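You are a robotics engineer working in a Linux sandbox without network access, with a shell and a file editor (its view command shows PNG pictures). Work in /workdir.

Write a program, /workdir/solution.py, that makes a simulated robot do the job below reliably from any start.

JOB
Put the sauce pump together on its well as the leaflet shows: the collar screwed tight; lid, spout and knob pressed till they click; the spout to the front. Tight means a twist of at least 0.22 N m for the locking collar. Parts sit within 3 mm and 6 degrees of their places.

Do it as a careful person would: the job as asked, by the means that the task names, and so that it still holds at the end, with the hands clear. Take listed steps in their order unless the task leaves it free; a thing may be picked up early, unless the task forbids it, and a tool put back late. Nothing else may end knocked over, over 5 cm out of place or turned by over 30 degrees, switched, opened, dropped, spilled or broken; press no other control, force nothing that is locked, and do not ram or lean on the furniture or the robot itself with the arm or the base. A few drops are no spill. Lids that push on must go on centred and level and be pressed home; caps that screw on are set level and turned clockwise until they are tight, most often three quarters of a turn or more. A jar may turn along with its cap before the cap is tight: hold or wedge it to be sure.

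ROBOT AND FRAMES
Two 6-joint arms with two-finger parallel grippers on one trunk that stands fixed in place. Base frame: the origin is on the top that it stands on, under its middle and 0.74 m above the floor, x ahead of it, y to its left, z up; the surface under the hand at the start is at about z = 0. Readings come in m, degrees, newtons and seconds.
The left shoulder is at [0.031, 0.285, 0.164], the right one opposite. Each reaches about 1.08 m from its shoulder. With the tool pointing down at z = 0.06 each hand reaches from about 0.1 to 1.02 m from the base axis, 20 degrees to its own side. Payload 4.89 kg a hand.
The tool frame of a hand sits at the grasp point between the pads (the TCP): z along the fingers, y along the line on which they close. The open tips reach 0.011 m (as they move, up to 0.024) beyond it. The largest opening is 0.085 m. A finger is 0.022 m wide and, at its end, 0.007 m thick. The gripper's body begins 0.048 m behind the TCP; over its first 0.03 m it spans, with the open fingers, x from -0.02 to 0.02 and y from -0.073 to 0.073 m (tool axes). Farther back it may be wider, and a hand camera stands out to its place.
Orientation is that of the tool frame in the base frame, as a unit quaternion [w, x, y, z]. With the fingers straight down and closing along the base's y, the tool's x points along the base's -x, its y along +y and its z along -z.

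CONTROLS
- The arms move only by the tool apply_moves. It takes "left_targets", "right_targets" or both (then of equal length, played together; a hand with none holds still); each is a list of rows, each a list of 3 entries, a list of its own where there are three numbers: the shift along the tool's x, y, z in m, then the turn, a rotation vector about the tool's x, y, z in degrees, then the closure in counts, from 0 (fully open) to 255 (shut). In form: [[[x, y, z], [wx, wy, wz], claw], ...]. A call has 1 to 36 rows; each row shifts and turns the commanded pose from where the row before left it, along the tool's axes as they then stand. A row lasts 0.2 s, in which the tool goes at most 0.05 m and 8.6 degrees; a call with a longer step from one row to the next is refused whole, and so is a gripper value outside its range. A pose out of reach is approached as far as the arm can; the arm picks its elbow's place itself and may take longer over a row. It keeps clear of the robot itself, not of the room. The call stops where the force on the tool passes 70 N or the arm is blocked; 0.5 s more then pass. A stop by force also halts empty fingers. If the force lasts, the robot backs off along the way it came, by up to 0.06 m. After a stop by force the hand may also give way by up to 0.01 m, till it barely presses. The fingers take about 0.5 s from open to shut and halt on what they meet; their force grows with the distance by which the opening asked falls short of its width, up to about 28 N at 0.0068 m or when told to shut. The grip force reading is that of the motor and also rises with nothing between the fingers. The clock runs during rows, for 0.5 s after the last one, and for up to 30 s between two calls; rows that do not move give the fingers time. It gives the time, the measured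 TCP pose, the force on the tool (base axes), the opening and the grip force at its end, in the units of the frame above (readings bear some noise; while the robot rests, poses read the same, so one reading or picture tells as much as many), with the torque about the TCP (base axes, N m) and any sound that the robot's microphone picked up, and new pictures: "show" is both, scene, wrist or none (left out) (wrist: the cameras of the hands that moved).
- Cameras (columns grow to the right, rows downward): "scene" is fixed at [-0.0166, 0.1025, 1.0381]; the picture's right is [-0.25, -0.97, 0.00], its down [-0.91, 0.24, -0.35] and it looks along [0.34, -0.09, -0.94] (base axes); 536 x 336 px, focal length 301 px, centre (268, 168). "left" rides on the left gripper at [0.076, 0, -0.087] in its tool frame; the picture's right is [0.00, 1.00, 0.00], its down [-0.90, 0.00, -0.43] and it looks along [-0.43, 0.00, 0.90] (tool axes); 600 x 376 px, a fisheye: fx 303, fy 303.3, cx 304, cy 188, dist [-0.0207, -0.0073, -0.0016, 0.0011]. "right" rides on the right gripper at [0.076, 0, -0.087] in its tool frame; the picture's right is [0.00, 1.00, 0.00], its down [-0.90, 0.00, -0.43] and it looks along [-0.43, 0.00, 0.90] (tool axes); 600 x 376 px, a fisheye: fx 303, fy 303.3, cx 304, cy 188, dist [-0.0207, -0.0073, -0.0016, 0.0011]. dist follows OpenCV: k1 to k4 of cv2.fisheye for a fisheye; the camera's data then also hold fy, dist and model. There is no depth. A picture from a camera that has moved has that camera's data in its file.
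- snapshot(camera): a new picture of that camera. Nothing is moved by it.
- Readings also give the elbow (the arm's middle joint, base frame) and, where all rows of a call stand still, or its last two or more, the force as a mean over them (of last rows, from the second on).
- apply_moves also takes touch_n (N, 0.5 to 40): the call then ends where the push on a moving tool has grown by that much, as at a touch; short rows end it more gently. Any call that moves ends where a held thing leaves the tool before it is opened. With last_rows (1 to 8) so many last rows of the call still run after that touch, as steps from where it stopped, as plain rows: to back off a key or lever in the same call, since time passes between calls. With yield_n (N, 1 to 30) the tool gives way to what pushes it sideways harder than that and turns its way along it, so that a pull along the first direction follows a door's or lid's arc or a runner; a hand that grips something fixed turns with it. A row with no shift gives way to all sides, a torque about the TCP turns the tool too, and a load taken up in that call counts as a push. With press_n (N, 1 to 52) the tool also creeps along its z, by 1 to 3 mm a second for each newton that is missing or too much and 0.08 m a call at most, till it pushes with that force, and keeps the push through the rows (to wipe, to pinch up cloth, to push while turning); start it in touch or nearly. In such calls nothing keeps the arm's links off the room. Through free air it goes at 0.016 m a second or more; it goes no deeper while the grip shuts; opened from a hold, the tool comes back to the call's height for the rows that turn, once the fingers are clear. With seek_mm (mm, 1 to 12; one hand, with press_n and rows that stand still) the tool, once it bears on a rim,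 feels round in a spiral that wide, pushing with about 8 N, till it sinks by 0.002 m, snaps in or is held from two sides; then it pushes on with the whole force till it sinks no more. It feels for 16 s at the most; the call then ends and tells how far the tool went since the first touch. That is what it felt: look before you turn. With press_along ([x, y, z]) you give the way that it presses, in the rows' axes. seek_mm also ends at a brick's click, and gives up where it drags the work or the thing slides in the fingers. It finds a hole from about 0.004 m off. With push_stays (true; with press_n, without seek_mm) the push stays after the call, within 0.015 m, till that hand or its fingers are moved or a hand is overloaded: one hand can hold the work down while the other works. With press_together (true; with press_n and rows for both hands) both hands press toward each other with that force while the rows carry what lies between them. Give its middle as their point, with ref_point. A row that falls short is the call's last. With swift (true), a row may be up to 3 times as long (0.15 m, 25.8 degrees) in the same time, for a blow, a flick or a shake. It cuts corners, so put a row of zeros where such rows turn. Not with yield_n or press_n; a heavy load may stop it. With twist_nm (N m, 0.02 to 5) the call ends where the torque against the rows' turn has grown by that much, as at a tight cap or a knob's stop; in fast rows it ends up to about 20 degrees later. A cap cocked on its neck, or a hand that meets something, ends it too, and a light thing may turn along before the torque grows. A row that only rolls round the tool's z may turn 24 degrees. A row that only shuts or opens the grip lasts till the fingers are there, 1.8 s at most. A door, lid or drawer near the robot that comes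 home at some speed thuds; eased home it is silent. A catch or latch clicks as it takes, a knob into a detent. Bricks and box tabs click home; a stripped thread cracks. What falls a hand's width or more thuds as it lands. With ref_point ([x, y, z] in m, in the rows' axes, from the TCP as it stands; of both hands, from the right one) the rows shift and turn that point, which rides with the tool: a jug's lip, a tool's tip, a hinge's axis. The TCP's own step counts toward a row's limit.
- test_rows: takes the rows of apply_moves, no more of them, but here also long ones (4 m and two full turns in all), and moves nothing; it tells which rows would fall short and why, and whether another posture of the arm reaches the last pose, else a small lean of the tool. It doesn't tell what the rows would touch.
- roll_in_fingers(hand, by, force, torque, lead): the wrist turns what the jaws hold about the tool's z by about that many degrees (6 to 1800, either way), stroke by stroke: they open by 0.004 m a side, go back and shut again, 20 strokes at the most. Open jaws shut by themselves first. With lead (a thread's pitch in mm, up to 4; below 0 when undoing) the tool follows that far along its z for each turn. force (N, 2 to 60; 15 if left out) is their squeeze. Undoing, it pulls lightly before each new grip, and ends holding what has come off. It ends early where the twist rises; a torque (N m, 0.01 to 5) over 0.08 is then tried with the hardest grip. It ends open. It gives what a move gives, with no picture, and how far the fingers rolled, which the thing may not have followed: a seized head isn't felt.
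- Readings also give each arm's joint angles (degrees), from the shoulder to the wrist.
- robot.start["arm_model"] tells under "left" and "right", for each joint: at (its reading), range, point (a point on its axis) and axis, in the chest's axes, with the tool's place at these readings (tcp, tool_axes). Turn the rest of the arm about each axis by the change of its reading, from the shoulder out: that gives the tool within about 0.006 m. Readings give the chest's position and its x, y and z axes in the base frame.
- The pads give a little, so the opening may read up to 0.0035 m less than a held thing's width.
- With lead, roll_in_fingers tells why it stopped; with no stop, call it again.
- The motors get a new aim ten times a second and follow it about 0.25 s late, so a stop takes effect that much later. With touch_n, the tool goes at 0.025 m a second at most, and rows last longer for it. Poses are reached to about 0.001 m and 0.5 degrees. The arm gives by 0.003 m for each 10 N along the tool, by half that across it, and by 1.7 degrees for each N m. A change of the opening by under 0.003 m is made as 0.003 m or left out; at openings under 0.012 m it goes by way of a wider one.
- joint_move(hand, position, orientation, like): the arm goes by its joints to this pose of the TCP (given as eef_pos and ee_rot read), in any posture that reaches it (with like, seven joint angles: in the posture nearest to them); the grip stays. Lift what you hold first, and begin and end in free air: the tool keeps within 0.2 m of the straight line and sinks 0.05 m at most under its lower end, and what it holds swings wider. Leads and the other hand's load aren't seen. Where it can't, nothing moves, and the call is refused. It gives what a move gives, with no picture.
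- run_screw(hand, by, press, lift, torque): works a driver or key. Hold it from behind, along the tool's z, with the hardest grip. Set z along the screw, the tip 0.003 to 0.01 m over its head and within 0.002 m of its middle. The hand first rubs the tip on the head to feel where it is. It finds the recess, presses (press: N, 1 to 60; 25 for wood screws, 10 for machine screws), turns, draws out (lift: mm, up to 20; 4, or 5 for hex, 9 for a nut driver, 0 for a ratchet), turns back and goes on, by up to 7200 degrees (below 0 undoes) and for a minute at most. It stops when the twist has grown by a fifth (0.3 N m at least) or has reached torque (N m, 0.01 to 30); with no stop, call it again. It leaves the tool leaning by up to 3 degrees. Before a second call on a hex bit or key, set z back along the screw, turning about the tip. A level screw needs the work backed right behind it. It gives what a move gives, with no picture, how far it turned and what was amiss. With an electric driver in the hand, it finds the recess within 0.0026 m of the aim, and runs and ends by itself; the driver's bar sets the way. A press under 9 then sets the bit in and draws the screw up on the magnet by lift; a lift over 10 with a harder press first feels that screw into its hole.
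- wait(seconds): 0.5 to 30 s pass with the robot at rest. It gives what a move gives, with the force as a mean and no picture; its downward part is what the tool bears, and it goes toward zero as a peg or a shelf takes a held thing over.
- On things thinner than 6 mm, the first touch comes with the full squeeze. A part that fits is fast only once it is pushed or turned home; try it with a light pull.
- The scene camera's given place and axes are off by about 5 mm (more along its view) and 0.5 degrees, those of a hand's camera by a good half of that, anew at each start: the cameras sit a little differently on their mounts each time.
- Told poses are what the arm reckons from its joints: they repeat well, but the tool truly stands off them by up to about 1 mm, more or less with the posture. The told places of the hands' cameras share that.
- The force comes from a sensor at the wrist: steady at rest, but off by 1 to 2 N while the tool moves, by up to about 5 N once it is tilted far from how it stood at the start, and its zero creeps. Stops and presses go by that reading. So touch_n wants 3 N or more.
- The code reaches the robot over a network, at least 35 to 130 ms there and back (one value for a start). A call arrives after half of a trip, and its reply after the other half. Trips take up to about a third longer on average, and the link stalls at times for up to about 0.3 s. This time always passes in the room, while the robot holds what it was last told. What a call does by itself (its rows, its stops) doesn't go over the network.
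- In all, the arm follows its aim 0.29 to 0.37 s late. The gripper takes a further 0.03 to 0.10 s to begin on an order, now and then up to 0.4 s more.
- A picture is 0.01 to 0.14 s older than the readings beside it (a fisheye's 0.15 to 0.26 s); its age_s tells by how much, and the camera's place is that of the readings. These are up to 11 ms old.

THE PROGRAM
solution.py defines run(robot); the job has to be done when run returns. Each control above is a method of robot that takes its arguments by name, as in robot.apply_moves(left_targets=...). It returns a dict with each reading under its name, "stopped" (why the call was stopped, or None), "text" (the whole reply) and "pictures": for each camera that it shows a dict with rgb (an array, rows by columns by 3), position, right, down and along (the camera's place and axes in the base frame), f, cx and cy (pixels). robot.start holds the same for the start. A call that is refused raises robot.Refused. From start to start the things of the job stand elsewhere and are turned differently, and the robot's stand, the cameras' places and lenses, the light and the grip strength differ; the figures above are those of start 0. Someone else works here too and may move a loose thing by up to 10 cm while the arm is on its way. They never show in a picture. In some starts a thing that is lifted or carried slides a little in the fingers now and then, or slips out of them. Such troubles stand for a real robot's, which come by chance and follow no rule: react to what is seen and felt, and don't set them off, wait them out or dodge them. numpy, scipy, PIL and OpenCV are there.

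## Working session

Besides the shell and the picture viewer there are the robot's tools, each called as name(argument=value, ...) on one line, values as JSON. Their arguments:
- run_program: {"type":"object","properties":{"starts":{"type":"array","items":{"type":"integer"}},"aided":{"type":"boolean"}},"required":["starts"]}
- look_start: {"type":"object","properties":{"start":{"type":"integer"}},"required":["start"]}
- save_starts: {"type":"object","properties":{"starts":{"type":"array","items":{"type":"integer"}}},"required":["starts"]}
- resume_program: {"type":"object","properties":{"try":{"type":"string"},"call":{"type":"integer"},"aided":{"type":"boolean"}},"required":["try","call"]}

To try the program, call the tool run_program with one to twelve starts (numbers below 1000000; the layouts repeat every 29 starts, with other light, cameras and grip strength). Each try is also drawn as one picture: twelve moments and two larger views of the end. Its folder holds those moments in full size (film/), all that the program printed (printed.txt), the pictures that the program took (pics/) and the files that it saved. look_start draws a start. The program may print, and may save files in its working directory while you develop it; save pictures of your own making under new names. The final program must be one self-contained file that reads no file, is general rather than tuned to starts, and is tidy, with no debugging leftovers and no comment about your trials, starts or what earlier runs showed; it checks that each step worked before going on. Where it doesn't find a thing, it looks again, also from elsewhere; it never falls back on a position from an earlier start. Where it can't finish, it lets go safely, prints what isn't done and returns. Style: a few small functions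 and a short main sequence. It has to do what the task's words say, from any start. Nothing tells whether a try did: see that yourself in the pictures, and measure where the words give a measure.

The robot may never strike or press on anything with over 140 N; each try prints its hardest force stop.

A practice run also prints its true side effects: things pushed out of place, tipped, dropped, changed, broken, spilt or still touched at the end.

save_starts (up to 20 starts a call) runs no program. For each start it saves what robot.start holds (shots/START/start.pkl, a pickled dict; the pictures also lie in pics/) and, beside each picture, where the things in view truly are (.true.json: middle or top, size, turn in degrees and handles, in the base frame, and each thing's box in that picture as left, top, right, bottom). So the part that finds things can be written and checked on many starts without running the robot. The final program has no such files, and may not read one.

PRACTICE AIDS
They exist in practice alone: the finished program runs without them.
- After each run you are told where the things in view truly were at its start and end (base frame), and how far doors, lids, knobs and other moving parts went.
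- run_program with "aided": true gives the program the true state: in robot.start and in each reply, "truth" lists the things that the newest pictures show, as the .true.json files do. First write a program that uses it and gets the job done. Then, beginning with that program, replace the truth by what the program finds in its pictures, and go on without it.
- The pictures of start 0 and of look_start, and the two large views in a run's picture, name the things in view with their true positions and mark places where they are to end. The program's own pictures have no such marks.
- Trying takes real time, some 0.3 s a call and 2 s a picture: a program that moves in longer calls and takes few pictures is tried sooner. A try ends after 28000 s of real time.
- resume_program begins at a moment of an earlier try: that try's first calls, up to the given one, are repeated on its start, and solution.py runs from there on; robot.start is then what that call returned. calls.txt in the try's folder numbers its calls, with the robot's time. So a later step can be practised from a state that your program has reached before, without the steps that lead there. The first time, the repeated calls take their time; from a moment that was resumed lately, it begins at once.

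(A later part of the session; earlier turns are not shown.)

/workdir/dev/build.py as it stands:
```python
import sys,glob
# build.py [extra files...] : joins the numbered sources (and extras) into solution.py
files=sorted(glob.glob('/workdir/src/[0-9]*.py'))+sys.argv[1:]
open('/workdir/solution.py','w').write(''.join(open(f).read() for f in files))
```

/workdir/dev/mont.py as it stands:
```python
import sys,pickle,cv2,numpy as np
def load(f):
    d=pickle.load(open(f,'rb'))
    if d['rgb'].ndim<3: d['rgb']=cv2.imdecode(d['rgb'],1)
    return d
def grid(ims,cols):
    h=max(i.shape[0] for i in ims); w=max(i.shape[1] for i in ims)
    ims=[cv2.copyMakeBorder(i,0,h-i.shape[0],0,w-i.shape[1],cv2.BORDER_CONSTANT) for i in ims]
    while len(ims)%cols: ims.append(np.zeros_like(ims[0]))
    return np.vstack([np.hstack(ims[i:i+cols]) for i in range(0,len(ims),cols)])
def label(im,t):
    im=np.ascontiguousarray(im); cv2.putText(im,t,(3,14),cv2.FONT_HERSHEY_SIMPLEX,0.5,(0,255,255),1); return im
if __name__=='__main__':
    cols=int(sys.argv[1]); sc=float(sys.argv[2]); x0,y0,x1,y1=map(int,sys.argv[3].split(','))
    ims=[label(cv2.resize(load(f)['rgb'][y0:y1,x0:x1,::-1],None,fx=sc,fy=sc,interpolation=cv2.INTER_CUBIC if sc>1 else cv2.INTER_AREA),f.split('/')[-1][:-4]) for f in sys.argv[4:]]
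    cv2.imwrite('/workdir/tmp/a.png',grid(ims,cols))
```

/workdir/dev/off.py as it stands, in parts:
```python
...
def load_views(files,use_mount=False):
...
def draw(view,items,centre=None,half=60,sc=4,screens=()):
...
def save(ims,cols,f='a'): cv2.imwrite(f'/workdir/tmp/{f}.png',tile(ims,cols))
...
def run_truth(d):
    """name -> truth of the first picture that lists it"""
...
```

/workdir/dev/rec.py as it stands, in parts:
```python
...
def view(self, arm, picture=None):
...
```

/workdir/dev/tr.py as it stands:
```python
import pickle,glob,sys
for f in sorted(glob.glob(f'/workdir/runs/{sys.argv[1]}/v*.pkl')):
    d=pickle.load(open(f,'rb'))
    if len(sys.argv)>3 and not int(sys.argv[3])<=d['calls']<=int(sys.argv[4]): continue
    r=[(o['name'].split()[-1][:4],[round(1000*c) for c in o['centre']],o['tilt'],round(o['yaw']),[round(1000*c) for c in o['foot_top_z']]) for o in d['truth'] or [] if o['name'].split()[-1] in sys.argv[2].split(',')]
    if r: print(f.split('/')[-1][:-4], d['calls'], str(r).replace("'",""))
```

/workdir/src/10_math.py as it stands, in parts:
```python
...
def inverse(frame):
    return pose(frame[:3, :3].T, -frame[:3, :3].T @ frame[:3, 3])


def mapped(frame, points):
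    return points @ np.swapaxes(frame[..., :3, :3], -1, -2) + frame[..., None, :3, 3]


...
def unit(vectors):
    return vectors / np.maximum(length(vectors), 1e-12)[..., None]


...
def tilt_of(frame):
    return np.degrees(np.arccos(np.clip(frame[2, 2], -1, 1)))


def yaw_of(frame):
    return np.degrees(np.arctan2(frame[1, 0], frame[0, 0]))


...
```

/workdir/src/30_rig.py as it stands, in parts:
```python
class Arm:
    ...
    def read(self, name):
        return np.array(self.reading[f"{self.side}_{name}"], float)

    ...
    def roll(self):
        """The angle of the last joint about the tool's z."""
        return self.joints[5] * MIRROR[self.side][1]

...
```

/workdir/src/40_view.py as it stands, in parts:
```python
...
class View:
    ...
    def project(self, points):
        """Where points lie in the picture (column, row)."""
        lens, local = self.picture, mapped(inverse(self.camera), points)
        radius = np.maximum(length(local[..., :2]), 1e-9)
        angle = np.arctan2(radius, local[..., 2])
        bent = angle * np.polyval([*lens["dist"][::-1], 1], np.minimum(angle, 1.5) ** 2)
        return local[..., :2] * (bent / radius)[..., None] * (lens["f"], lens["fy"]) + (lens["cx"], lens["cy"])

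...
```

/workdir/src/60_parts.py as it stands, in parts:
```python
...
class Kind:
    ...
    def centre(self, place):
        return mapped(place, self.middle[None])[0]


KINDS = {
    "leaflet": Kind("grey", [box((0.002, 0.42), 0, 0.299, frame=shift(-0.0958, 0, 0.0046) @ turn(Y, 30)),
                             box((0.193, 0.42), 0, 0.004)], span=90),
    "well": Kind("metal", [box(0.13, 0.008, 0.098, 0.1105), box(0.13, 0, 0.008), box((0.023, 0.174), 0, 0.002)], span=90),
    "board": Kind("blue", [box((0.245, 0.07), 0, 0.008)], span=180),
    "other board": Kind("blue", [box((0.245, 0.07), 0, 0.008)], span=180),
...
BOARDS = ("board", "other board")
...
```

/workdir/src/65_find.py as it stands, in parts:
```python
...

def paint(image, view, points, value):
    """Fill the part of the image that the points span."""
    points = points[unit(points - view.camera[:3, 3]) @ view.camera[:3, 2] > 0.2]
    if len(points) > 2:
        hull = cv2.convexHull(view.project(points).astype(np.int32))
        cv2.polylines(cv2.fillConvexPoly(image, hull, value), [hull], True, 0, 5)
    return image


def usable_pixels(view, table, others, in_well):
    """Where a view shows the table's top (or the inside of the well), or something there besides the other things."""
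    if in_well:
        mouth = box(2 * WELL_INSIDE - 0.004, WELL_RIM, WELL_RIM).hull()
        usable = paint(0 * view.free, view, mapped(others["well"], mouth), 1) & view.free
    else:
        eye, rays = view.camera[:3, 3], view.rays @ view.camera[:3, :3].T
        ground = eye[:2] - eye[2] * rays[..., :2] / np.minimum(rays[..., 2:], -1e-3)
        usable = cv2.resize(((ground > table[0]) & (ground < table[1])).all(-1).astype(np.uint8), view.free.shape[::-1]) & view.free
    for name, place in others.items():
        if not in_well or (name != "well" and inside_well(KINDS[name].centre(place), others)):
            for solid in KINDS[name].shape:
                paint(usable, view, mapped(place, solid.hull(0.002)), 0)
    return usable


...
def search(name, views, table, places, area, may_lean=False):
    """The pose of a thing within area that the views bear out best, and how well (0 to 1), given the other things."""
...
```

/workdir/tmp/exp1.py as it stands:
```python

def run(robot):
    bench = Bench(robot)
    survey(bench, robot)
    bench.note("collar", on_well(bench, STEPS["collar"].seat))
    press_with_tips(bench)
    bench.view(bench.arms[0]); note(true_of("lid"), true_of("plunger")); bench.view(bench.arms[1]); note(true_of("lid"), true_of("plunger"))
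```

```bash
cd /workdir && grep "heard" runs/032_start13/log.txt | cut -c1-160; python3 dev/tr.py 032_start13 lid,collar,well 200 450 | awk 'NR%4==0' | cut -c1-200; python3 dev/res.py 032_start13 screwed tmp/exp1.py
```

```text
  577   #60 r {'right': 3} c 255 tcp [306.6 -50.1 126.7] F [-4.5 -2.1 15.2] Tz 0.05 o 44.1 q6 -127.3 | heard: snap
 1295   #238 l {'left_': 22, 'twist': 0.3} c 255 tcp [307.4 -47.9 160.5] F [-25.5 -10.6  10.2] Tz -0.04 o 51.1 q6 -139.7 | heard: pop
 1380   #261 r {'right': 3} c 160 tcp [307.9 -49.8 214.6] F [0.1 0.3 0.2] Tz 0.02 o 31.5 q6 -0.3 | heard: snap
 1621   #333 r {'right': 3} c 255 tcp [308.6 -66.4 208.7] F [-1.8  0.8  7.8] Tz -0.09 o 27.9 q6 -74.9 | heard: snap
 1771   #376 r {'right': 3} c 255 tcp [308.8 -49.8 253.3] F [-1.2 -1.3 18.7] Tz 0.02 o 37.2 q6 -140.9 | heard: snap
v058_on_collar 252 [(lid, [308, -50, 110], 0, 180, [93, 126]), (coll, [308, -50, 129], 0, 110, [116, 141])]
v062_held_ring 280 [(lid, [308, -50, 110], 0, 180, [93, 126]), (coll, [308, -50, 129], 0, 110, [116, 141])]
v066_see_spout 309 [(lid, [308, -50, 110], 0, 180, [93, 126]), (coll, [308, -50, 129], 0, 110, [116, 141])]
v070_held_spout 324 [(lid, [308, -50, 110], 0, 180, [93, 126]), (coll, [308, -50, 129], 0, 110, [116, 141])]
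v074_see_knob 346 [(lid, [308, -50, 110], 0, 180, [93, 126]), (coll, [308, -50, 129], 0, 110, [116, 141])]
v078_see_knob 354 [(lid, [308, -50, 110], 0, 180, [93, 126]), (coll, [308, -50, 129], 0, 110, [116, 141])]
v082_on_knob 381 [(lid, [308, -50, 110], 0, 180, [93, 126]), (coll, [308, -50, 129], 0, 111, [116, 141])]
call 252 ['lid', 'barrel', 'ball', 'spring', 'plunger', 'collar']
```

resume_program(try="032_start13", call=252, aided=true)

```text
start 13: the program ran to its end; ended at 683 s after 14 calls; force stops 0; side effects: none; picture: runs/034_start13/film.png
truly, at the start (base frame, m): pump barrel middle [0.111, 0.003, 0.048], turned 27.0 degrees; valve ball middle [0.397, -0.075, 0.008], turned 0.0 degrees; pump spring middle [0.329, 0.096, 0.025], turned 70.0 degrees; pump plunger middle [0.24, 0.317, 0.061], turned -91.0 degrees; portion ring middle [0.468, -0.35, 0.008], turned 17.0 degrees; well lid middle [0.394, -0.225, 0.017], turned 149.0 degrees; locking collar middle [0.198, -0.084, 0.013], turned 102.0 degrees; spout head middle [0.283, -0.454, 0.01], turned 28.0 degrees; pump knob middle [0.358, -0.357, 0.013], turned -18.0 degrees; leaflet middle [0.604, -0.026, 0.133], turned -92.0 degrees
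truly, at the end (base frame, m): pump plunger middle [0.307, -0.05, 0.151], turned -65.0 degrees; portion ring middle [0.468, -0.35, 0.008], turned 17.0 degrees; well lid middle [0.308, -0.05, 0.109], turned 180.0 degrees; locking collar middle [0.308, -0.05, 0.127], turned 110.0 degrees; spout head middle [0.283, -0.454, 0.01], turned 28.0 degrees; pump knob middle [0.358, -0.357, 0.013], turned -18.0 degrees; leaflet middle [0.604, -0.026, 0.133], turned -92.0 degrees; drying board middle [0.238, 0.227, 0.012], turned -91.0 degrees; drying board middle [0.253, -0.31, 0.011], turned -90.0 degrees
tips
```

```bash
cd /workdir && cut -c1-170 runs/034_start13/log.txt
```

```text
  857 > press_with_tips tips
  860   #253 l {'left_': 13} c 0 tcp [ 84.2 207.1 355.5] F [ 0.3 -0.1 -0.2] Tz 0.0 o 85.0 q6 2.9 | 
  862   #254 r {'right': 10} c 0 tcp [308.1 -49.7 258. ] F [0.  0.2 0. ] Tz 0.02 o 85.0 q6 -126.5 | 
  863   #255 r {'right': 3} c 0 tcp [308.2 -49.7 258. ] F [ 0.2  0.4 -0.1] Tz 0.02 o 85.0 q6 -126.5 | 
  865   #256 r {'right': 3} c 237 tcp [308.2 -49.7 257.9] F [-0.1  0.4  0.3] Tz 0.02 o 5.1 q6 -126.1 | 
  868   #257 r {'right': 16, 'touch': 4} c 237 tcp [308.4 -49.5 228.2] F [0.2 0.2 1.2] Tz 0.03 o 5.1 q6 -126.1 | stopped in row 12 (right hand): the force on the tool cha
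  872   #258 r {'right': 3} c 237 tcp [308.4 -49.5 228.1] F [0.3 0.4 2.6] Tz 0.02 o 4.7 q6 -126.1 | 
  876   #259 r {'right': 3} c 237 tcp [308.3 -49.5 227.9] F [ 0.3 -0.6  8.4] Tz 0.02 o 4.0 q6 -126.0 | 
  879   #260 r {'right': 3} c 237 tcp [308.5 -49.5 227.8] F [-0.2 -0.8 11. ] Tz 0.02 o 4.0 q6 -126.1 | 
  882   #261 r {'right': 3} c 237 tcp [308.1 -49.5 227.5] F [ 0.1 -0.5 15. ] Tz 0.02 o 3.6 q6 -126.0 | 
  885   #262 r {'right': 3} c 237 tcp [308.5 -49.5 226.7] F [-0.9 -1.9 17.6] Tz 0.02 o 4.4 q6 -126.0 | heard: snap
  888   #263 r {'right': 6} c 237 tcp [307.8 -49.8 280.9] F [ 0.1  0.  -0.4] Tz 0.0 o 5.1 q6 -126.1 | 
  889   #264 r {'right': 3} c 0 tcp [307.9 -49.8 280.9] F [ 0.2  0.3 -0.3] Tz -0.01 o 84.7 q6 -126.1 | 
  891   view v001_resumed left
  891 TRUE [308. -50. 109.] t0 y180.0 foot 0.092 TRUE [307. -50. 151.] t0 y-65.0 foot 0.098
  892   view v002_resumed right
  892 TRUE [308. -50. 109.] t0 y180.0 foot 0.092 TRUE [307. -50. 151.] t0 y-65.0 foot 0.098
```

```bash
cd /workdir && cat dev/off.py; grep -v "  view\|  #" runs/032_start10/log.txt | sed -n '1,6p;/STATE barrel/,$p' | head -50 | cut -c1-200
```

```text
# offline helpers: exec the sources, load recorded views
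import sys,glob,pickle,time,json
sys.path.insert(0,'/workdir/dev')
from mont import load,label
from mont import grid as tile
for _f in sorted(glob.glob('/workdir/src/[0-9]*.py')): exec(compile(open(_f).read(),_f,'exec'))
np.set_printoptions(precision=4, suppress=True, linewidth=170)
def load_views(files,use_mount=False):
    reading,ob={}, {}
    L,R=(Arm(None,s,reading,ob) for s in SIDES); L.other,R.other=R,L
    A={'left':L,'right':R}; out=[]
    for f in files:
        d=load(f); reading.update(d['state'])
        if use_mount: A[d['hand']].mount=d['mount']; A[d['hand']].offset=d.get('offset',np.eye(4))
        v=View(A[d['hand']],d); v.name=f.split('/')[-1][:-4]; v.state=d['state']; v.d=d; v.tool=A[d['hand']].tool; out.append(v)
    return out
def draw(view,items,centre=None,half=60,sc=4,screens=()):
    im=view.picture['rgb'][:,:,::-1]
    if centre is None: x0,y0,sc=0,0,sc; crop=im
    else:
        c=view.project(np.array(centre)[None])[0]; x0,y0=int(c[0]-half),int(c[1]-half)
        crop=cv2.getRectSubPix(np.ascontiguousarray(im),(2*half,2*half),(x0+half-.5,y0+half-.5))
    out=cv2.resize(crop,None,fx=sc,fy=sc,interpolation=cv2.INTER_CUBIC)
    for shape,T in items:
        for p in Edges(shape,T,view,screens).spots:
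            q=(p-(x0,y0)+.5)*sc-.5
            if sc>1.5: cv2.circle(out,(int(q[0]*16),int(q[1]*16)),14,(0,255,0),-1,cv2.LINE_AA,4)
            elif 0<=q[1]<out.shape[0]-1 and 0<=q[0]<out.shape[1]-1: out[int(q[1]+.5),int(q[0]+.5)]=(0,255,0)
    return label(out,view.name)
def save(ims,cols,f='a'): cv2.imwrite(f'/workdir/tmp/{f}.png',tile(ims,cols))
def start_truth(s):
    T={}
    for k in (s%29,s%29+29):
        for f in glob.glob(f'/workdir/shots/{k}/pics/*.true.json'):
            for o in json.load(open(f))['things']: T[o['name'].split()[-1]]=o
    return T
def run_truth(d):
    """name -> truth of the first picture that lists it"""
    T=dict(start_truth(int(d.split('start')[1]))); T.pop('board',0); B=[]
    for f in sorted(glob.glob(d+'/v*.pkl'))[::-1]:
        for o in load(f).get('truth') or []:
            n=o['name'].split()[-1]
            if n=='board': n='rack' if o['size'][2]>0.0225 or o['centre'][2]>0.0115 else 'board'
            T[n]=o
    T['spout']=T.pop('head'); return T
SURVEYS=sorted(glob.glob('/workdir/runs/02[12]_*')+glob.glob('/workdir/runs/007*'),key=lambda d:int(d.split('start')[1]))
SHAPES={n:k.shape for n,k in KINDS.items()}
def true_middle(T,name):
    if name in BOARDS: return None
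    return np.array(T[name]['centre']) if name in T else None
   94 found 6 {'leaflet': 0.54, 'well': 0.43, 'board': 0.77, 'other board': 0.67, 'lid': 0.64, 'knob': 0.67, 'ring': 0.63, 'collar': 0.39, 'barrel': 0.52, 'spout': 0.35, 'plunger': 0.6, 'spring': 0.36
  477 found 18 {'leaflet': 0.6, 'well': 0.77, 'board': 0.81, 'other board': 0.77, 'lid': 0.72, 'knob': 0.8, 'ring': 0.77, 'collar': 0.67, 'barrel': 0.61, 'spout': 0.55, 'plunger': 0.57, 'spring': 0.55
  477 STATE survey call 34
  477 [(array([-0.0013,  0.0028,  0.006 ]), array([ 0.0003,  0.0002, -0.0014])), (array([ 0.0037,  0.0005, -0.0029]), array([-0.0003, -0.0002, -0.0002]))] [257.7 100.3   0. ] t0.0 y-0
  477 > fit_part lid
  477 > locate see_lid
  680 STATE barrel call 92
  680 > fit_part ball
  680 > locate see_ball
  697 search ball 2 0.23 [410.8 176.8   6.1] t0.0 y-0 TRUE [416. 178.   8.] t30 y-11.0 foot -0.005
  716 search ball 3 0.18 [252.7 179.9   7.8] t0.0 y-1 TRUE [416. 178.   8.] t30 y-11.0 foot -0.005
  740 search ball 5 0.02 [310.  142.2  16. ] t0.0 y-1 TRUE [416. 178.   8.] t30 y-11.0 foot -0.005
  771 search ball 8 0.54 [415.8 177.7   7.5] t0.0 y-1 TRUE [416. 178.   8.] t30 y-11.0 foot -0.005
  791 search ball 2 0.0 None TRUE [416. 178.   8.] t30 y-11.0 foot -0.005
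  835 search ball 12 0.26 [559.1 -38.6   8.1] t0.0 y-0 TRUE [416. 178.   8.] t30 y-11.0 foot -0.005
  860 search ball 2 0.0 None TRUE [416. 178.   8.] t30 y-11.0 foot -0.005
  901 search ball 12 0.15 [559.6 -33.7   9.9] t0.0 y-0 TRUE [416. 178.   8.] t30 y-11.0 foot -0.005
  971 search ball 12 0.22 [129.8 400.8   8.2] t0.0 y-0 TRUE [416. 178.   8.] t30 y-11.0 foot -0.005
  971 TROUBLE locate the ball was not found
  971 > fit_part ball
  971 > locate see_ball
  984 search ball 1 0.0 None TRUE [416. 178.   8.] t30 y-11.0 foot -0.005
 1010 search ball 3 0.06 [284.3  81.3  16. ] t0.0 y-1 TRUE [416. 178.   8.] t30 y-11.0 foot -0.005
 1041 search ball 6 0.24 [  55.  -491.6    9.2] t0.0 y-0 
 1096 search ball 10 0.23 [  82.8 -488.1    8.1] t0.0 y-0 TRUE [416. 178.   8.] t30 y-11.0 foot -0.005
 1145 search ball 12 0.14 [133.8 430.3   8. ] t0.0 y-1 TRUE [416. 178.   8.] t30 y-11.0 foot -0.005
 1192 search ball 12 0.21 [  4.3 372.8   8. ] t0.0 y-1 TRUE [416. 178.   8.] t30 y-11.0 foot -0.005
 1192 TROUBLE locate the ball was not found
 1192 > fit_part ball
 1192 > locate see_ball
 1201 search ball 1 0.02 [280.  91.  16.] t0.0 y-1 TRUE [416. 178.   8.] t30 y-11.0 foot -0.005
 1221 search ball 3 0.11 [ 84.6 492.8   8. ] t0.0 y-1 
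 1254 search ball 6 0.18 [ 61.5 344.2   8. ] t0.0 y-0 TRUE [416. 178.   8.] t30 y-11.0 foot -0.005
 1296 search ball 10 0.21 [ 60.8 343.8  10. ] t0.0 y-0 TRUE [416. 178.   8.] t30 y-11.0 foot -0.005
 1348 search ball 12 0.2 [ 57.5 343.9   8.1] t0.0 y-0 TRUE [416. 178.   8.] t30 y-11.0 foot -0.005
 1392 search ball 12 0.23 [ 49.5 347.1   8.1] t0.0 y-0 
 1392 TROUBLE locate the ball was not found
 1392 > fit_part ball
 1392 > locate see_ball
 1399 search ball 1 0.1 [  37.4 -493.8    8. ] t0.0 y-0 
 1426 search ball 3 0.16 [ 106.1 -479.4    8. ] t0.0 y-1 TRUE [416. 178.   8.] t30 y-11.0 foot -0.005
 1456 search ball 6 0.18 [ 105.7 -477.7    9.5] t0.0 y-0 TRUE [416. 178.   8.] t30 y-11.0 foot -0.005
 1492 search ball 10 0.19 [ 105.7 -477.7    9.5] t0.0 y-0 TRUE [416. 178.   8.] t30 y-11.0 foot -0.005
 1533 search ball 12 0.23 [128.9 394.8   8.1] t0.0 y-0 TRUE [416. 178.   8.] t30 y-11.0 foot -0.005
 1571 search ball 12 0.26 [132.1 415.5   8. ] t0.0 y-0 
 1571 TROUBLE locate the ball was not found
 1571 > fit_part ball
 1571 > locate see_ball
 1604 search ball 2 0.21 [131.2 403.9   8.2] t0.0 y-0 
 1616 search ball 3 0.23 [130.5 403.9   8. ] t0.0 y-0 TRUE [416. 178.   8.] t30 y-11.0 foot -0.005
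```

```bash
cd /workdir && cat > dev/t40.py <<'EOF'
exec(open('/workdir/dev/off.py').read())
d=sys.argv[1]; name=sys.argv[2]; ids=[int(a) for a in sys.argv[3].split(',')]
fs=[glob.glob(f'/workdir/runs/{d}/v{i:03d}_*.pkl')[0] for i in ids]
V=load_views(fs,True); T=run_truth('/workdir/runs/'+d); c=np.array(T[name]['centre']) if len(sys.argv)<5 else np.array([float(a) for a in sys.argv[4].split(',')])
ims=[]
for v in V:
    ims.append(draw(v,[],None,sc=0.6)); p=v.project(c[None])[0]; cv2.circle(ims[-1],(int(p[0]*.6),int(p[1]*.6)),14,(0,255,0),1)
    a=draw(v,[],c,half=28,sc=4)[:226]
    g=cv2.resize(cv2.getRectSubPix(v.colours[KINDS[name].colour],(56,56),tuple(map(float,p))),None,fx=4,fy=4,interpolation=0)
    ims[-1]=np.hstack([ims[-1][:224],a[:224],np.dstack([g]*3)])
save(ims,2)
EOF
grep "view\|search\|locate" runs/032_start10/log.txt | awk '/locate see_ball/,0' | head -22 | cut -c1-80 | awk '{printf "%s %s %s %s; ", $2,$3,$4,$5}'; python3 dev/t40.py 032_start10 ball 33,34,38,39,40,41,42,43
```

```text
> locate see_ball ; view v033_see_ball right ; view v034_see_ball right ; search ball 2 0.23; view v035_see_ball right ; search ball 3 0.18; view v036_see_ball right ; view v037_see_ball right ; search ball 5 0.02; view v038_see_ball right ; view v039_see_ball right ; view v040_see_ball left ; search ball 8 0.54; view v041_see_ball left ; view v042_see_ball left ; search ball 2 0.0; view v043_see_ball left ; view v044_see_ball left ; view v045_see_ball right ; view v046_see_ball left ; search ball 12 0.26; view v047_see_ball right ; 
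```

View /workdir/tmp/a.png

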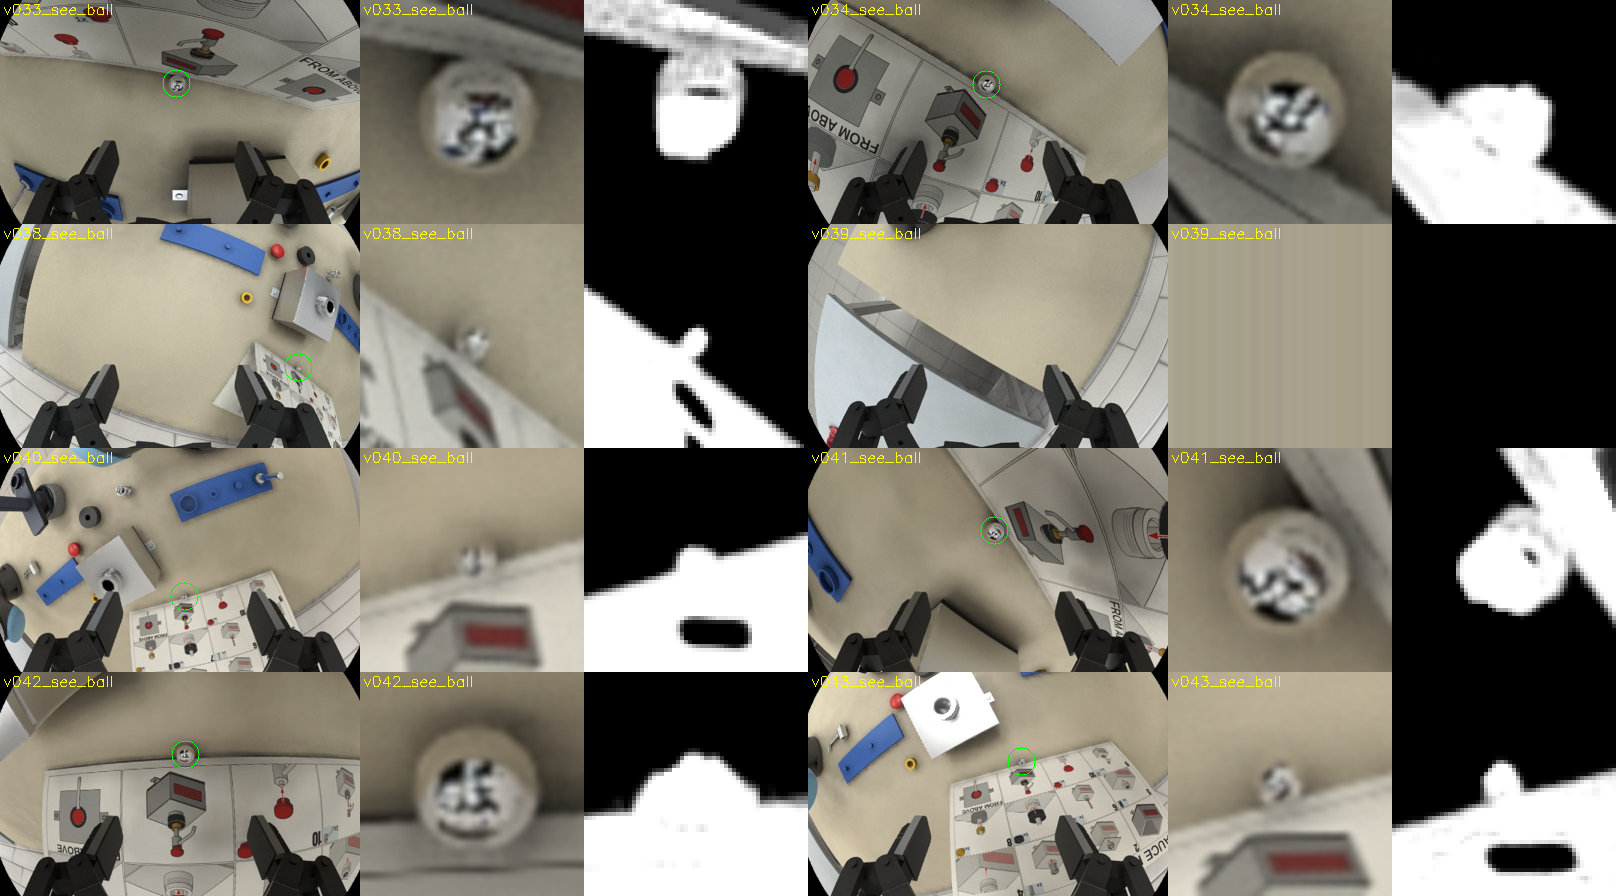

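```bash
cd /workdir && cat > dev/t41.py <<'EOF'
exec(open('/workdir/dev/off.py').read())
d=sys.argv[1]; name=sys.argv[2]; ids=[int(a) for a in sys.argv[3].split(',')]
fs=[glob.glob(f'/workdir/runs/{d}/v{i:03d}_*.pkl')[0] for i in ids]
V=load_views(fs,True); T=run_truth('/workdir/runs/'+d); c=np.array(T[name]['centre'])
places=V[0].d['places']; print(T['leaflet']['centre'],T['leaflet']['yaw'],T['leaflet']['size'], places['leaflet'][:3,3], yaw_of(places['leaflet']), tilt_of(places['leaflet']))
ims=[]
for v in V:
    others={k:p for k,p in places.items() if k!=name and k not in BOARDS}
    u=usable_pixels(v,v.d['table'],others,False)
    im=draw(v,[(KINDS['leaflet'].shape,places['leaflet'])],None,sc=1.2); m=cv2.resize(u,im.shape[1::-1],interpolation=0)
    im[m==0]=im[m==0]*np.array([1,.7,.7]); ims.append(im)
save(ims,2)
EOF
python3 dev/t41.py 032_start10 ball 33,34,41,42
```

```text
[0.526, 0.197, 0.133] -101.0 [0.42, 0.193, 0.265] [ 0.5264  0.196  -0.0002] -11.217652873110719 0.17834209743353874
```

View /workdir/tmp/a.png

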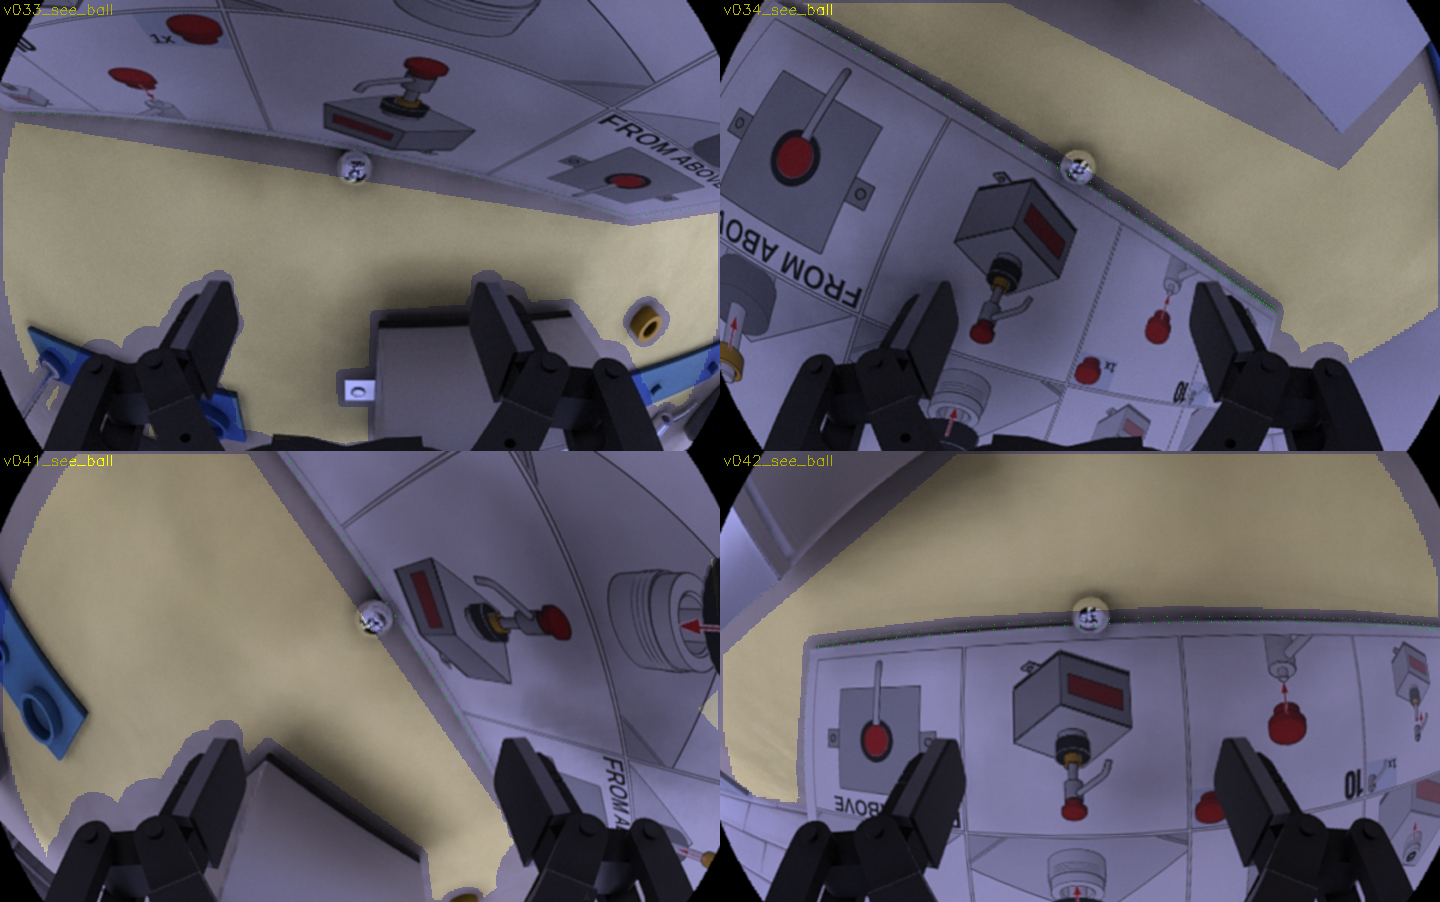

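```bash
cd /workdir && python3 - <<'EOF'
p='src/65_find.py'; s=open(p).read()
a=s.index('def paint'); b=s.index('def usable_pixels')
s=s[:a]+'''def paint(image, view, points, value):
    """Fill the part of the image that the points span, and clear its rim."""
    local = mapped(inverse(view.camera), points)
    ahead = unit(local)[:, 2] > 0.08
    if ahead.sum() > 2:
        corners = points[ahead][cv2.convexHull(np.float32(local[ahead, :2] / local[ahead, 2:]), returnPoints=False)[:, 0]]
        rim = [view.project(np.linspace(corners, np.roll(corners, -1, 0), 6, axis=1).reshape(-1, 3)).astype(np.int32)]
        cv2.polylines(cv2.fillPoly(image, rim, value), rim, True, 0, 5)
    return image


'''+s[b:]
open(p,'w').write(s)
EOF
cat > dev/t42.py <<'EOF'
exec(open('/workdir/dev/off.py').read())
d=sys.argv[1]; name=sys.argv[2]
for ids in sys.argv[3:]:
    fs=[glob.glob(f'/workdir/runs/{d}/v{int(i):03d}_*.pkl')[0] for i in ids.split(',')]
    V=load_views(fs,True); T=run_truth('/workdir/runs/'+d); c=np.array(T[name]['centre']); D=V[0].d
    t=time.time(); p,s=search(name,V,D['table'],D['places'],(c-.028,c+.028),True); print(ids,c,None if p is None else KINDS[name].centre(p),s,time.time()-t)
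EOF
python3 dev/t42.py 032_start10 ball 33,34 41,42
grep -B9 -A3 "TROUBLE" runs/032_start6/log.txt runs/032_start9/log.txt -h | grep -v "  view" | cut -c7-170; python3 dev/tr.py 032_start6 collar 190 215 | cut -c1-100;  python3 dev/tr.py 032_start6 knob 370 400 | cut -c1-100
```

```text
33,34 [0.416 0.178 0.008] [0.4158 0.1777 0.0075] 0.6520720905475176 0.08400130271911621
41,42 [0.416 0.178 0.008] [0.416  0.1778 0.0078] 0.6189370671593394 0.07873225212097168
plan collar ('right', 'hand tilt', 0, 'held', '[-0.   0.  33.4] t180.0 y-150', 0.016)
  #187 r {'right': 16} c 0 tcp [180.7 196.9  89.7] F [0.3 0.  0.3] Tz -0.04 o 84.8 q6 37.3 | 
still_there True TRUE [180. 198.  13.] t0 y135.0 foot 0.0
  #189 r {'right': 3} c 52 tcp [180.7 196.9  89.6] F [ 0.3 -0.1  0. ] Tz -0.04 o 68.0 q6 37.3 | 
  #190 r {'right': 3} c 52 tcp [179.4 197.   88.8] F [-0.4  0.  -0.8] Tz -0.04 o 68.0 q6 37.5 | 
  #191 r {'right': 13, 'touch': 6} c 52 tcp [179.2 197.3  33.8] F [-0.1 -0.3  0.3] Tz -0.01 o 68.0 q6 37.1 | 
  #192 r {'right': 3} c 255 tcp [179.1 197.3  34.1] F [-0.5  0.1  0.2] Tz -0.04 o 52.8 q6 37.0 | 
  #193 r {'right': 8} c 255 tcp [179.6 197.4  78.6] F [-0.3 -0.6 -0.2] Tz -0.04 o 0.0 q6 37.0 | stopped in row 6 (right hand): the held thing left the tool; the com
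TROUBLE fit_part the collar is not in the right hand
  #194 r {'right': 3} c 225 tcp [179.7 197.4  78.8] F [ 0.2 -0.4 -0.3] Tz -0.05 o 9.9 q6 37.0 | 
  #195 r {'right': 7} c 225 tcp [179.5 197.2 149.5] F [ 0.2 -0.1 -0.6] Tz -0.05 o 9.9 q6 37.0 | 
  #196 r {'right': 3} c 0 tcp [179.5 197.2 149.4] F [ 0.2  0.  -0.9] Tz -0.05 o 85.0 q6 37.0 | 

plan knob ('left', 'hand tilt', 0, 'held', '[-0.   0.  35.9] t180.0 y-15', 0.016)
  #374 l {'left_': 21} c 0 tcp [115.6  75.   98. ] F [1.3 0.7 0.3] Tz 0.02 o 85.0 q6 -137.6 | 
still_there True TRUE [116.  75.  21.] t0 y-166.0 foot 0.008
  #376 l {'left_': 3} c 93 tcp [115.6  75.   98. ] F [1.4 0.4 0.2] Tz 0.02 o 54.5 q6 -137.6 | 
  #377 l {'left_': 3} c 93 tcp [115.6  74.8  98. ] F [1.5 0.7 0.1] Tz 0.01 o 54.5 q6 -137.2 | 
  #378 l {'left_': 13, 'touch': 6} c 93 tcp [115.3  75.   43.1] F [1.5 0.6 0.4] Tz 0.01 o 54.5 q6 -137.2 | 
  #379 l {'left_': 3} c 255 tcp [115.2  75.1  43.3] F [1.4 0.8 0.3] Tz 0.01 o 36.8 q6 -137.2 | 
  #380 l {'left_': 8} c 255 tcp [115.1  75.4  81.4] F [1.1 1.8 0. ] Tz -0.03 o 0.0 q6 -137.2 | stopped in row 5 (left hand): the held thing left the tool; the comma
TROUBLE fit_part the knob is not in the left hand
  #381 l {'left_': 3} c 225 tcp [115.1  75.4  81.4] F [ 1.1  1.3 -0.3] Tz -0.02 o 9.9 q6 -137.2 | 
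  #382 l {'left_': 7} c 225 tcp [114.7  75.9 150.2] F [1.1 0.8 0.2] Tz 0.0 o 9.9 q6 -137.2 | 
  #383 l {'left_': 3} c 0 tcp [114.7  75.9 150.1] F [ 1.3  0.4 -0.1] Tz -0.01 o 85.0 q6 -137.2 | 

plan spring ('right', 'hand tilt', 0, 'held', '[-43.    0.   15.3] t90.0 y-19', 0.016)
  #121 l {'left_': 20} c 0 tcp [286.9 341.4 584. ] F [ 0.4  0.3 -0.4] Tz -0.03 o 85.0 q6 161.2 | 
  #122 r {'right': 21} c 0 tcp [308.3 405.3  79.1] F [ 0.   0.1 -0.4] Tz -0.02 o 85.0 q6 -117.4 | 
still_there True TRUE [288. 405.  11.] t90 y-178.0 foot 0.0
  #124 r {'right': 3} c 141 tcp [308.3 405.3  79.1] F [ 0.   0.3 -0.5] Tz -0.01 o 38.0 q6 -117.4 | 
  #125 r {'right': 3} c 141 tcp [307.2 405.4  80. ] F [-0.4 -0.5 -0.3] Tz -0.02 o 38.0 q6 -117.7 | 
  #126 r {'right': 13, 'touch': 6} c 141 tcp [305.5 405.4  25.4] F [ 0.2 -0.3 -0.4] Tz -0.01 o 38.0 q6 -117.8 | 
  #127 r {'right': 3} c 255 tcp [305.5 405.4  25.3] F [ 0.  -0.2 -0.1] Tz -0.01 o 0.0 q6 -117.8 | 
TROUBLE fit_part the spring is not in the right hand
  #128 r {'right': 3} c 225 tcp [305.5 405.4  25.3] F [ 0.  -0.2 -0.3] Tz -0.01 o 10.0 q6 -117.8 | 
  #129 r {'right': 11} c 225 tcp [305.7 405.3 150.2] F [ 0.1 -0.1 -0.7] Tz -0.05 o 10.0 q6 -117.8 | 
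  #130 r {'right': 3} c 0 tcp [305.7 405.3 150.1] F [-0.1 -0.1 -0.6] Tz -0.04 o 85.0 q6 -117.8 | 
v053_see_collar 212 [(coll, [174, 200, 13], 0, 159, [0, 25])]
v054_see_collar 215 [(coll, [174, 200, 13], 0, 159, [0, 25])]
v077_see_knob 371 [(knob, [116, 75, 21], 0, -166, [8, 34])]
v078_see_knob 373 [(knob, [116, 75, 21], 0, -166, [8, 34])]
v079_knob 375 [(knob, [116, 75, 21], 0, -166, [8, 34])]
v080_see_knob 385 [(knob, [116, 75, 21], 0, -166, [8, 34])]
v081_see_knob 387 [(knob, [116, 75, 21], 0, -166, [8, 34])]
v082_see_knob 389 [(knob, [116, 75, 21], 0, -166, [8, 34])]
v083_knob 391 [(knob, [116, 75, 21], 0, -166, [8, 34])]
v084_held_knob 399 [(knob, [308, 151, 259], 0, -136, [246, 272])]
```

```bash
cd /workdir && python3 dev/tr.py 032_start9 spring 115 150 | cut -c1-100; grep -v "  view\|  #" runs/032_start9/log.txt | awk '/fit_part spring/,/STATE spring/' | cut -c7-170; for s in 1 11; do grep -v "  view\|  #" runs/032_start$s/log.txt | awk '/fit_part spring/,/STATE spring/' | cut -c7-170; done
```

```text
v038_see_spring 118 [(spri, [288, 405, 11], 90, -178, [0, 22])]
v039_see_spring 120 [(spri, [288, 405, 11], 90, -178, [0, 22])]
v040_spring 123 [(spri, [288, 405, 11], 90, -178, [0, 22])]
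v041_see_spring 132 [(spri, [331, 346, 12], 90, -123, [-1, 24])]
v042_see_spring 134 [(spri, [331, 346, 12], 90, -123, [-1, 24])]
v043_see_spring 136 [(spri, [331, 346, 12], 90, -123, [-1, 24])]
v044_spring 138 [(spri, [331, 346, 12], 90, -123, [-1, 24])]
v045_held_spring 146 [(spri, [310, 148, 175], 0, 51, [150, 200])]
v046_held_spring 149 [(spri, [309, 148, 175], 0, 51, [150, 200])]
> fit_part spring
> locate see_spring
search spring 2 0.36 [288.5 404.8  10.2] t90.0 y2 TRUE [288. 405.  11.] t90 y-178.0 foot 0.0
plan spring ('right', 'hand tilt', 0, 'held', '[-43.    0.   15.3] t90.0 y-19', 0.016)
still_there True TRUE [288. 405.  11.] t90 y-178.0 foot 0.0
TROUBLE fit_part the spring is not in the right hand
> fit_part spring
> locate see_spring
search spring 1 0.31 [331.3 345.3  11.1] t90.0 y146 TRUE [331. 346.  12.] t90 y-123.0 foot -0.001
search spring 2 0.37 [331.6 345.9   9.8] t90.0 y-33 TRUE [331. 346.  12.] t90 y-123.0 foot -0.001
plan spring ('right', 'hand tilt', 0, 'held', '[-43.    0.   15.3] t90.0 y-20', 0.016)
still_there True TRUE [331. 346.  12.] t90 y-123.0 foot -0.001
> measure_held held_spring
best_fit 2 [308.1 149.8 149.8] t0.1 y135 -> [309.7 147.8 149.6] t0.1 y135 0.39 ['TRUE [309. 148. 175.] t0 y51.0 foot 0.15']
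best_fit 2 [308.1 149.8 149.8] t0.1 y135 -> [309.8 147.6 150.6] t3.1 y135 0.47 ['TRUE [309. 148. 175.] t0 y51.0 foot 0.15']
lower True -0.9
STATE spring call 155
> fit_part spring
> locate see_spring
search spring 2 0.36 [283.4 432.1  11.6] t90.0 y-175 TRUE [284. 433.  11.] t90 y-84.0 foot -0.004
plan spring None
> move_aside aside_spring
> locate see_spring
search spring 2 0.36 [283.6 433.   10.2] t90.0 y5 TRUE [284. 433.  11.] t90 y-84.0 foot -0.004
plan spring None
> locate see_spring
search spring 2 0.37 [283.6 432.7  10.4] t90.0 y-175 TRUE [284. 433.  11.] t90 y-84.0 foot -0.004
plan spring ('right', 'hand tilt', 4, 'held', '[-29.4   0.1  17. ] t88.9 y-107', 0.008)
still_there True TRUE [284. 433.  11.] t90 y-84.0 foot -0.004
> measure_held held_spring
best_fit 2 [ 440.9 -438.8   47.1] t89.9 y119 -> [ 440.4 -440.6   47.6] t89.8 y112 0.3 ['TRUE [ 441. -414.   49.] t90 y-180.0 foot 0.033']
best_fit 2 [ 440.9 -438.8   47.1] t89.9 y119 -> [ 441.2 -436.5   33.8] t64.0 y90 0.34 ['TRUE [ 441. -414.   49.] t90 y-180.0 foot 0.033']
lower True -0.5
TROUBLE fit_part the spring had to be gripped anew
> fit_part spring
> locate see_spring
search spring 2 0.29 [ 440.8 -417.1   11.2] t90.0 y90 TRUE [ 442. -414.   11.] t90 y180.0 foot -0.004
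search spring 3 0.32 [ 441.9 -413.9   10.6] t90.0 y87 TRUE [ 442. -414.   11.] t90 y180.0 foot -0.004
search spring 2 0.34 [ 440.1 -414.5    9.8] t90.0 y90 TRUE [ 442. -414.   11.] t90 y180.0 foot -0.004
plan spring ('right', 'hand tilt', 0, 'held', '[-43.   -0.   15.3] t90.0 y-21', 0.016)
still_there True TRUE [ 442. -414.   11.] t90 y180.0 foot -0.004
> measure_held held_spring
best_fit 2 [307.2 148.6 150. ] t0.3 y135 -> [308.  148.7 141.7] t0.8 y135 0.36 ['TRUE [308. 148. 172.] t1 y71.0 foot 0.147']
best_fit 2 [307.2 148.6 150. ] t0.3 y135 -> [309.4 146.8 144.4] t1.4 y135 0.37 ['TRUE [308. 148. 172.] t1 y71.0 foot 0.147']
> measure_held held_spring
best_fit 2 [308.6 150.3 149.7] t0.5 y135 -> [308.  150.2 149.7] t0.6 y135 0.33 ['TRUE [309. 149. 181.] t1 y71.0 foot 0.155']
best_fit 2 [308.6 150.3 149.7] t0.5 y135 -> [309.  150.  151.1] t1.5 y135 0.34 ['TRUE [309. 149. 181.] t1 y71.0 foot 0.155']
lower True -0.7
STATE spring call 185
> fit_part spring
> locate see_spring
search spring 2 0.55 [ 38.8 239.   24.6] t0.0 y-0 TRUE [ 39. 240.  25.] t0 y132.0 foot 0.0
plan spring None
> move_aside aside_spring
> locate see_spring
search spring 2 0.56 [ 39.  239.4  25. ] t0.0 y-1 TRUE [ 39. 240.  25.] t0 y132.0 foot 0.0
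plan spring None
> locate see_spring
search spring 2 0.54 [ 39.3 238.7  23.9] t0.0 y-0 TRUE [ 39. 240.  25.] t0 y132.0 foot 0.0
plan spring ('left', 'hand tilt', 60, 'held', '[39.9  0.  38.3] t120.0 y180', 0.016)
still_there True TRUE [ 39. 240.  25.] t0 y132.0 foot 0.0
> measure_held held_spring
best_fit 2 [438.8 440.6  48.9] t89.8 y-127 -> [438.7 438.1  44.2] t89.6 y-110 0.27 ['TRUE [439. 413.  49.] t90 y0.0 foot 0.033']
best_fit 2 [438.8 440.6  48.9] t89.8 y-127 -> [440.2 435.5  31.8] t67.3 y-92 0.31 ['TRUE [439. 413.  49.] t90 y0.0 foot 0.033']
lower True -0.6
TROUBLE fit_part the spring had to be gripped anew
> fit_part spring
> locate see_spring
search spring 2 0.36 [441.2 415.3  11.2] t90.0 y-90 TRUE [441. 416.  12.] t90 y0.0 foot -0.004
plan spring ('left', 'hand tilt', 0, 'held', '[-43.   -0.   15.3] t90.0 y-20', 0.016)
still_there True TRUE [441. 416.  12.] t90 y0.0 foot -0.004
> measure_held held_spring
best_fit 2 [259.3  50.4 149.4] t0.2 y-105 -> [260.   51.8 148.4] t0.7 y-105 0.48 ['TRUE [259.  51. 174.] t180 y134.0 foot 0.149']
best_fit 2 [259.3  50.4 149.4] t0.2 y-105 -> [259.2  49.  149. ] t5.1 y-105 0.53 ['TRUE [259.  51. 174.] t180 y134.0 foot 0.149']
lower True -2.0
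STATE spring call 169
```

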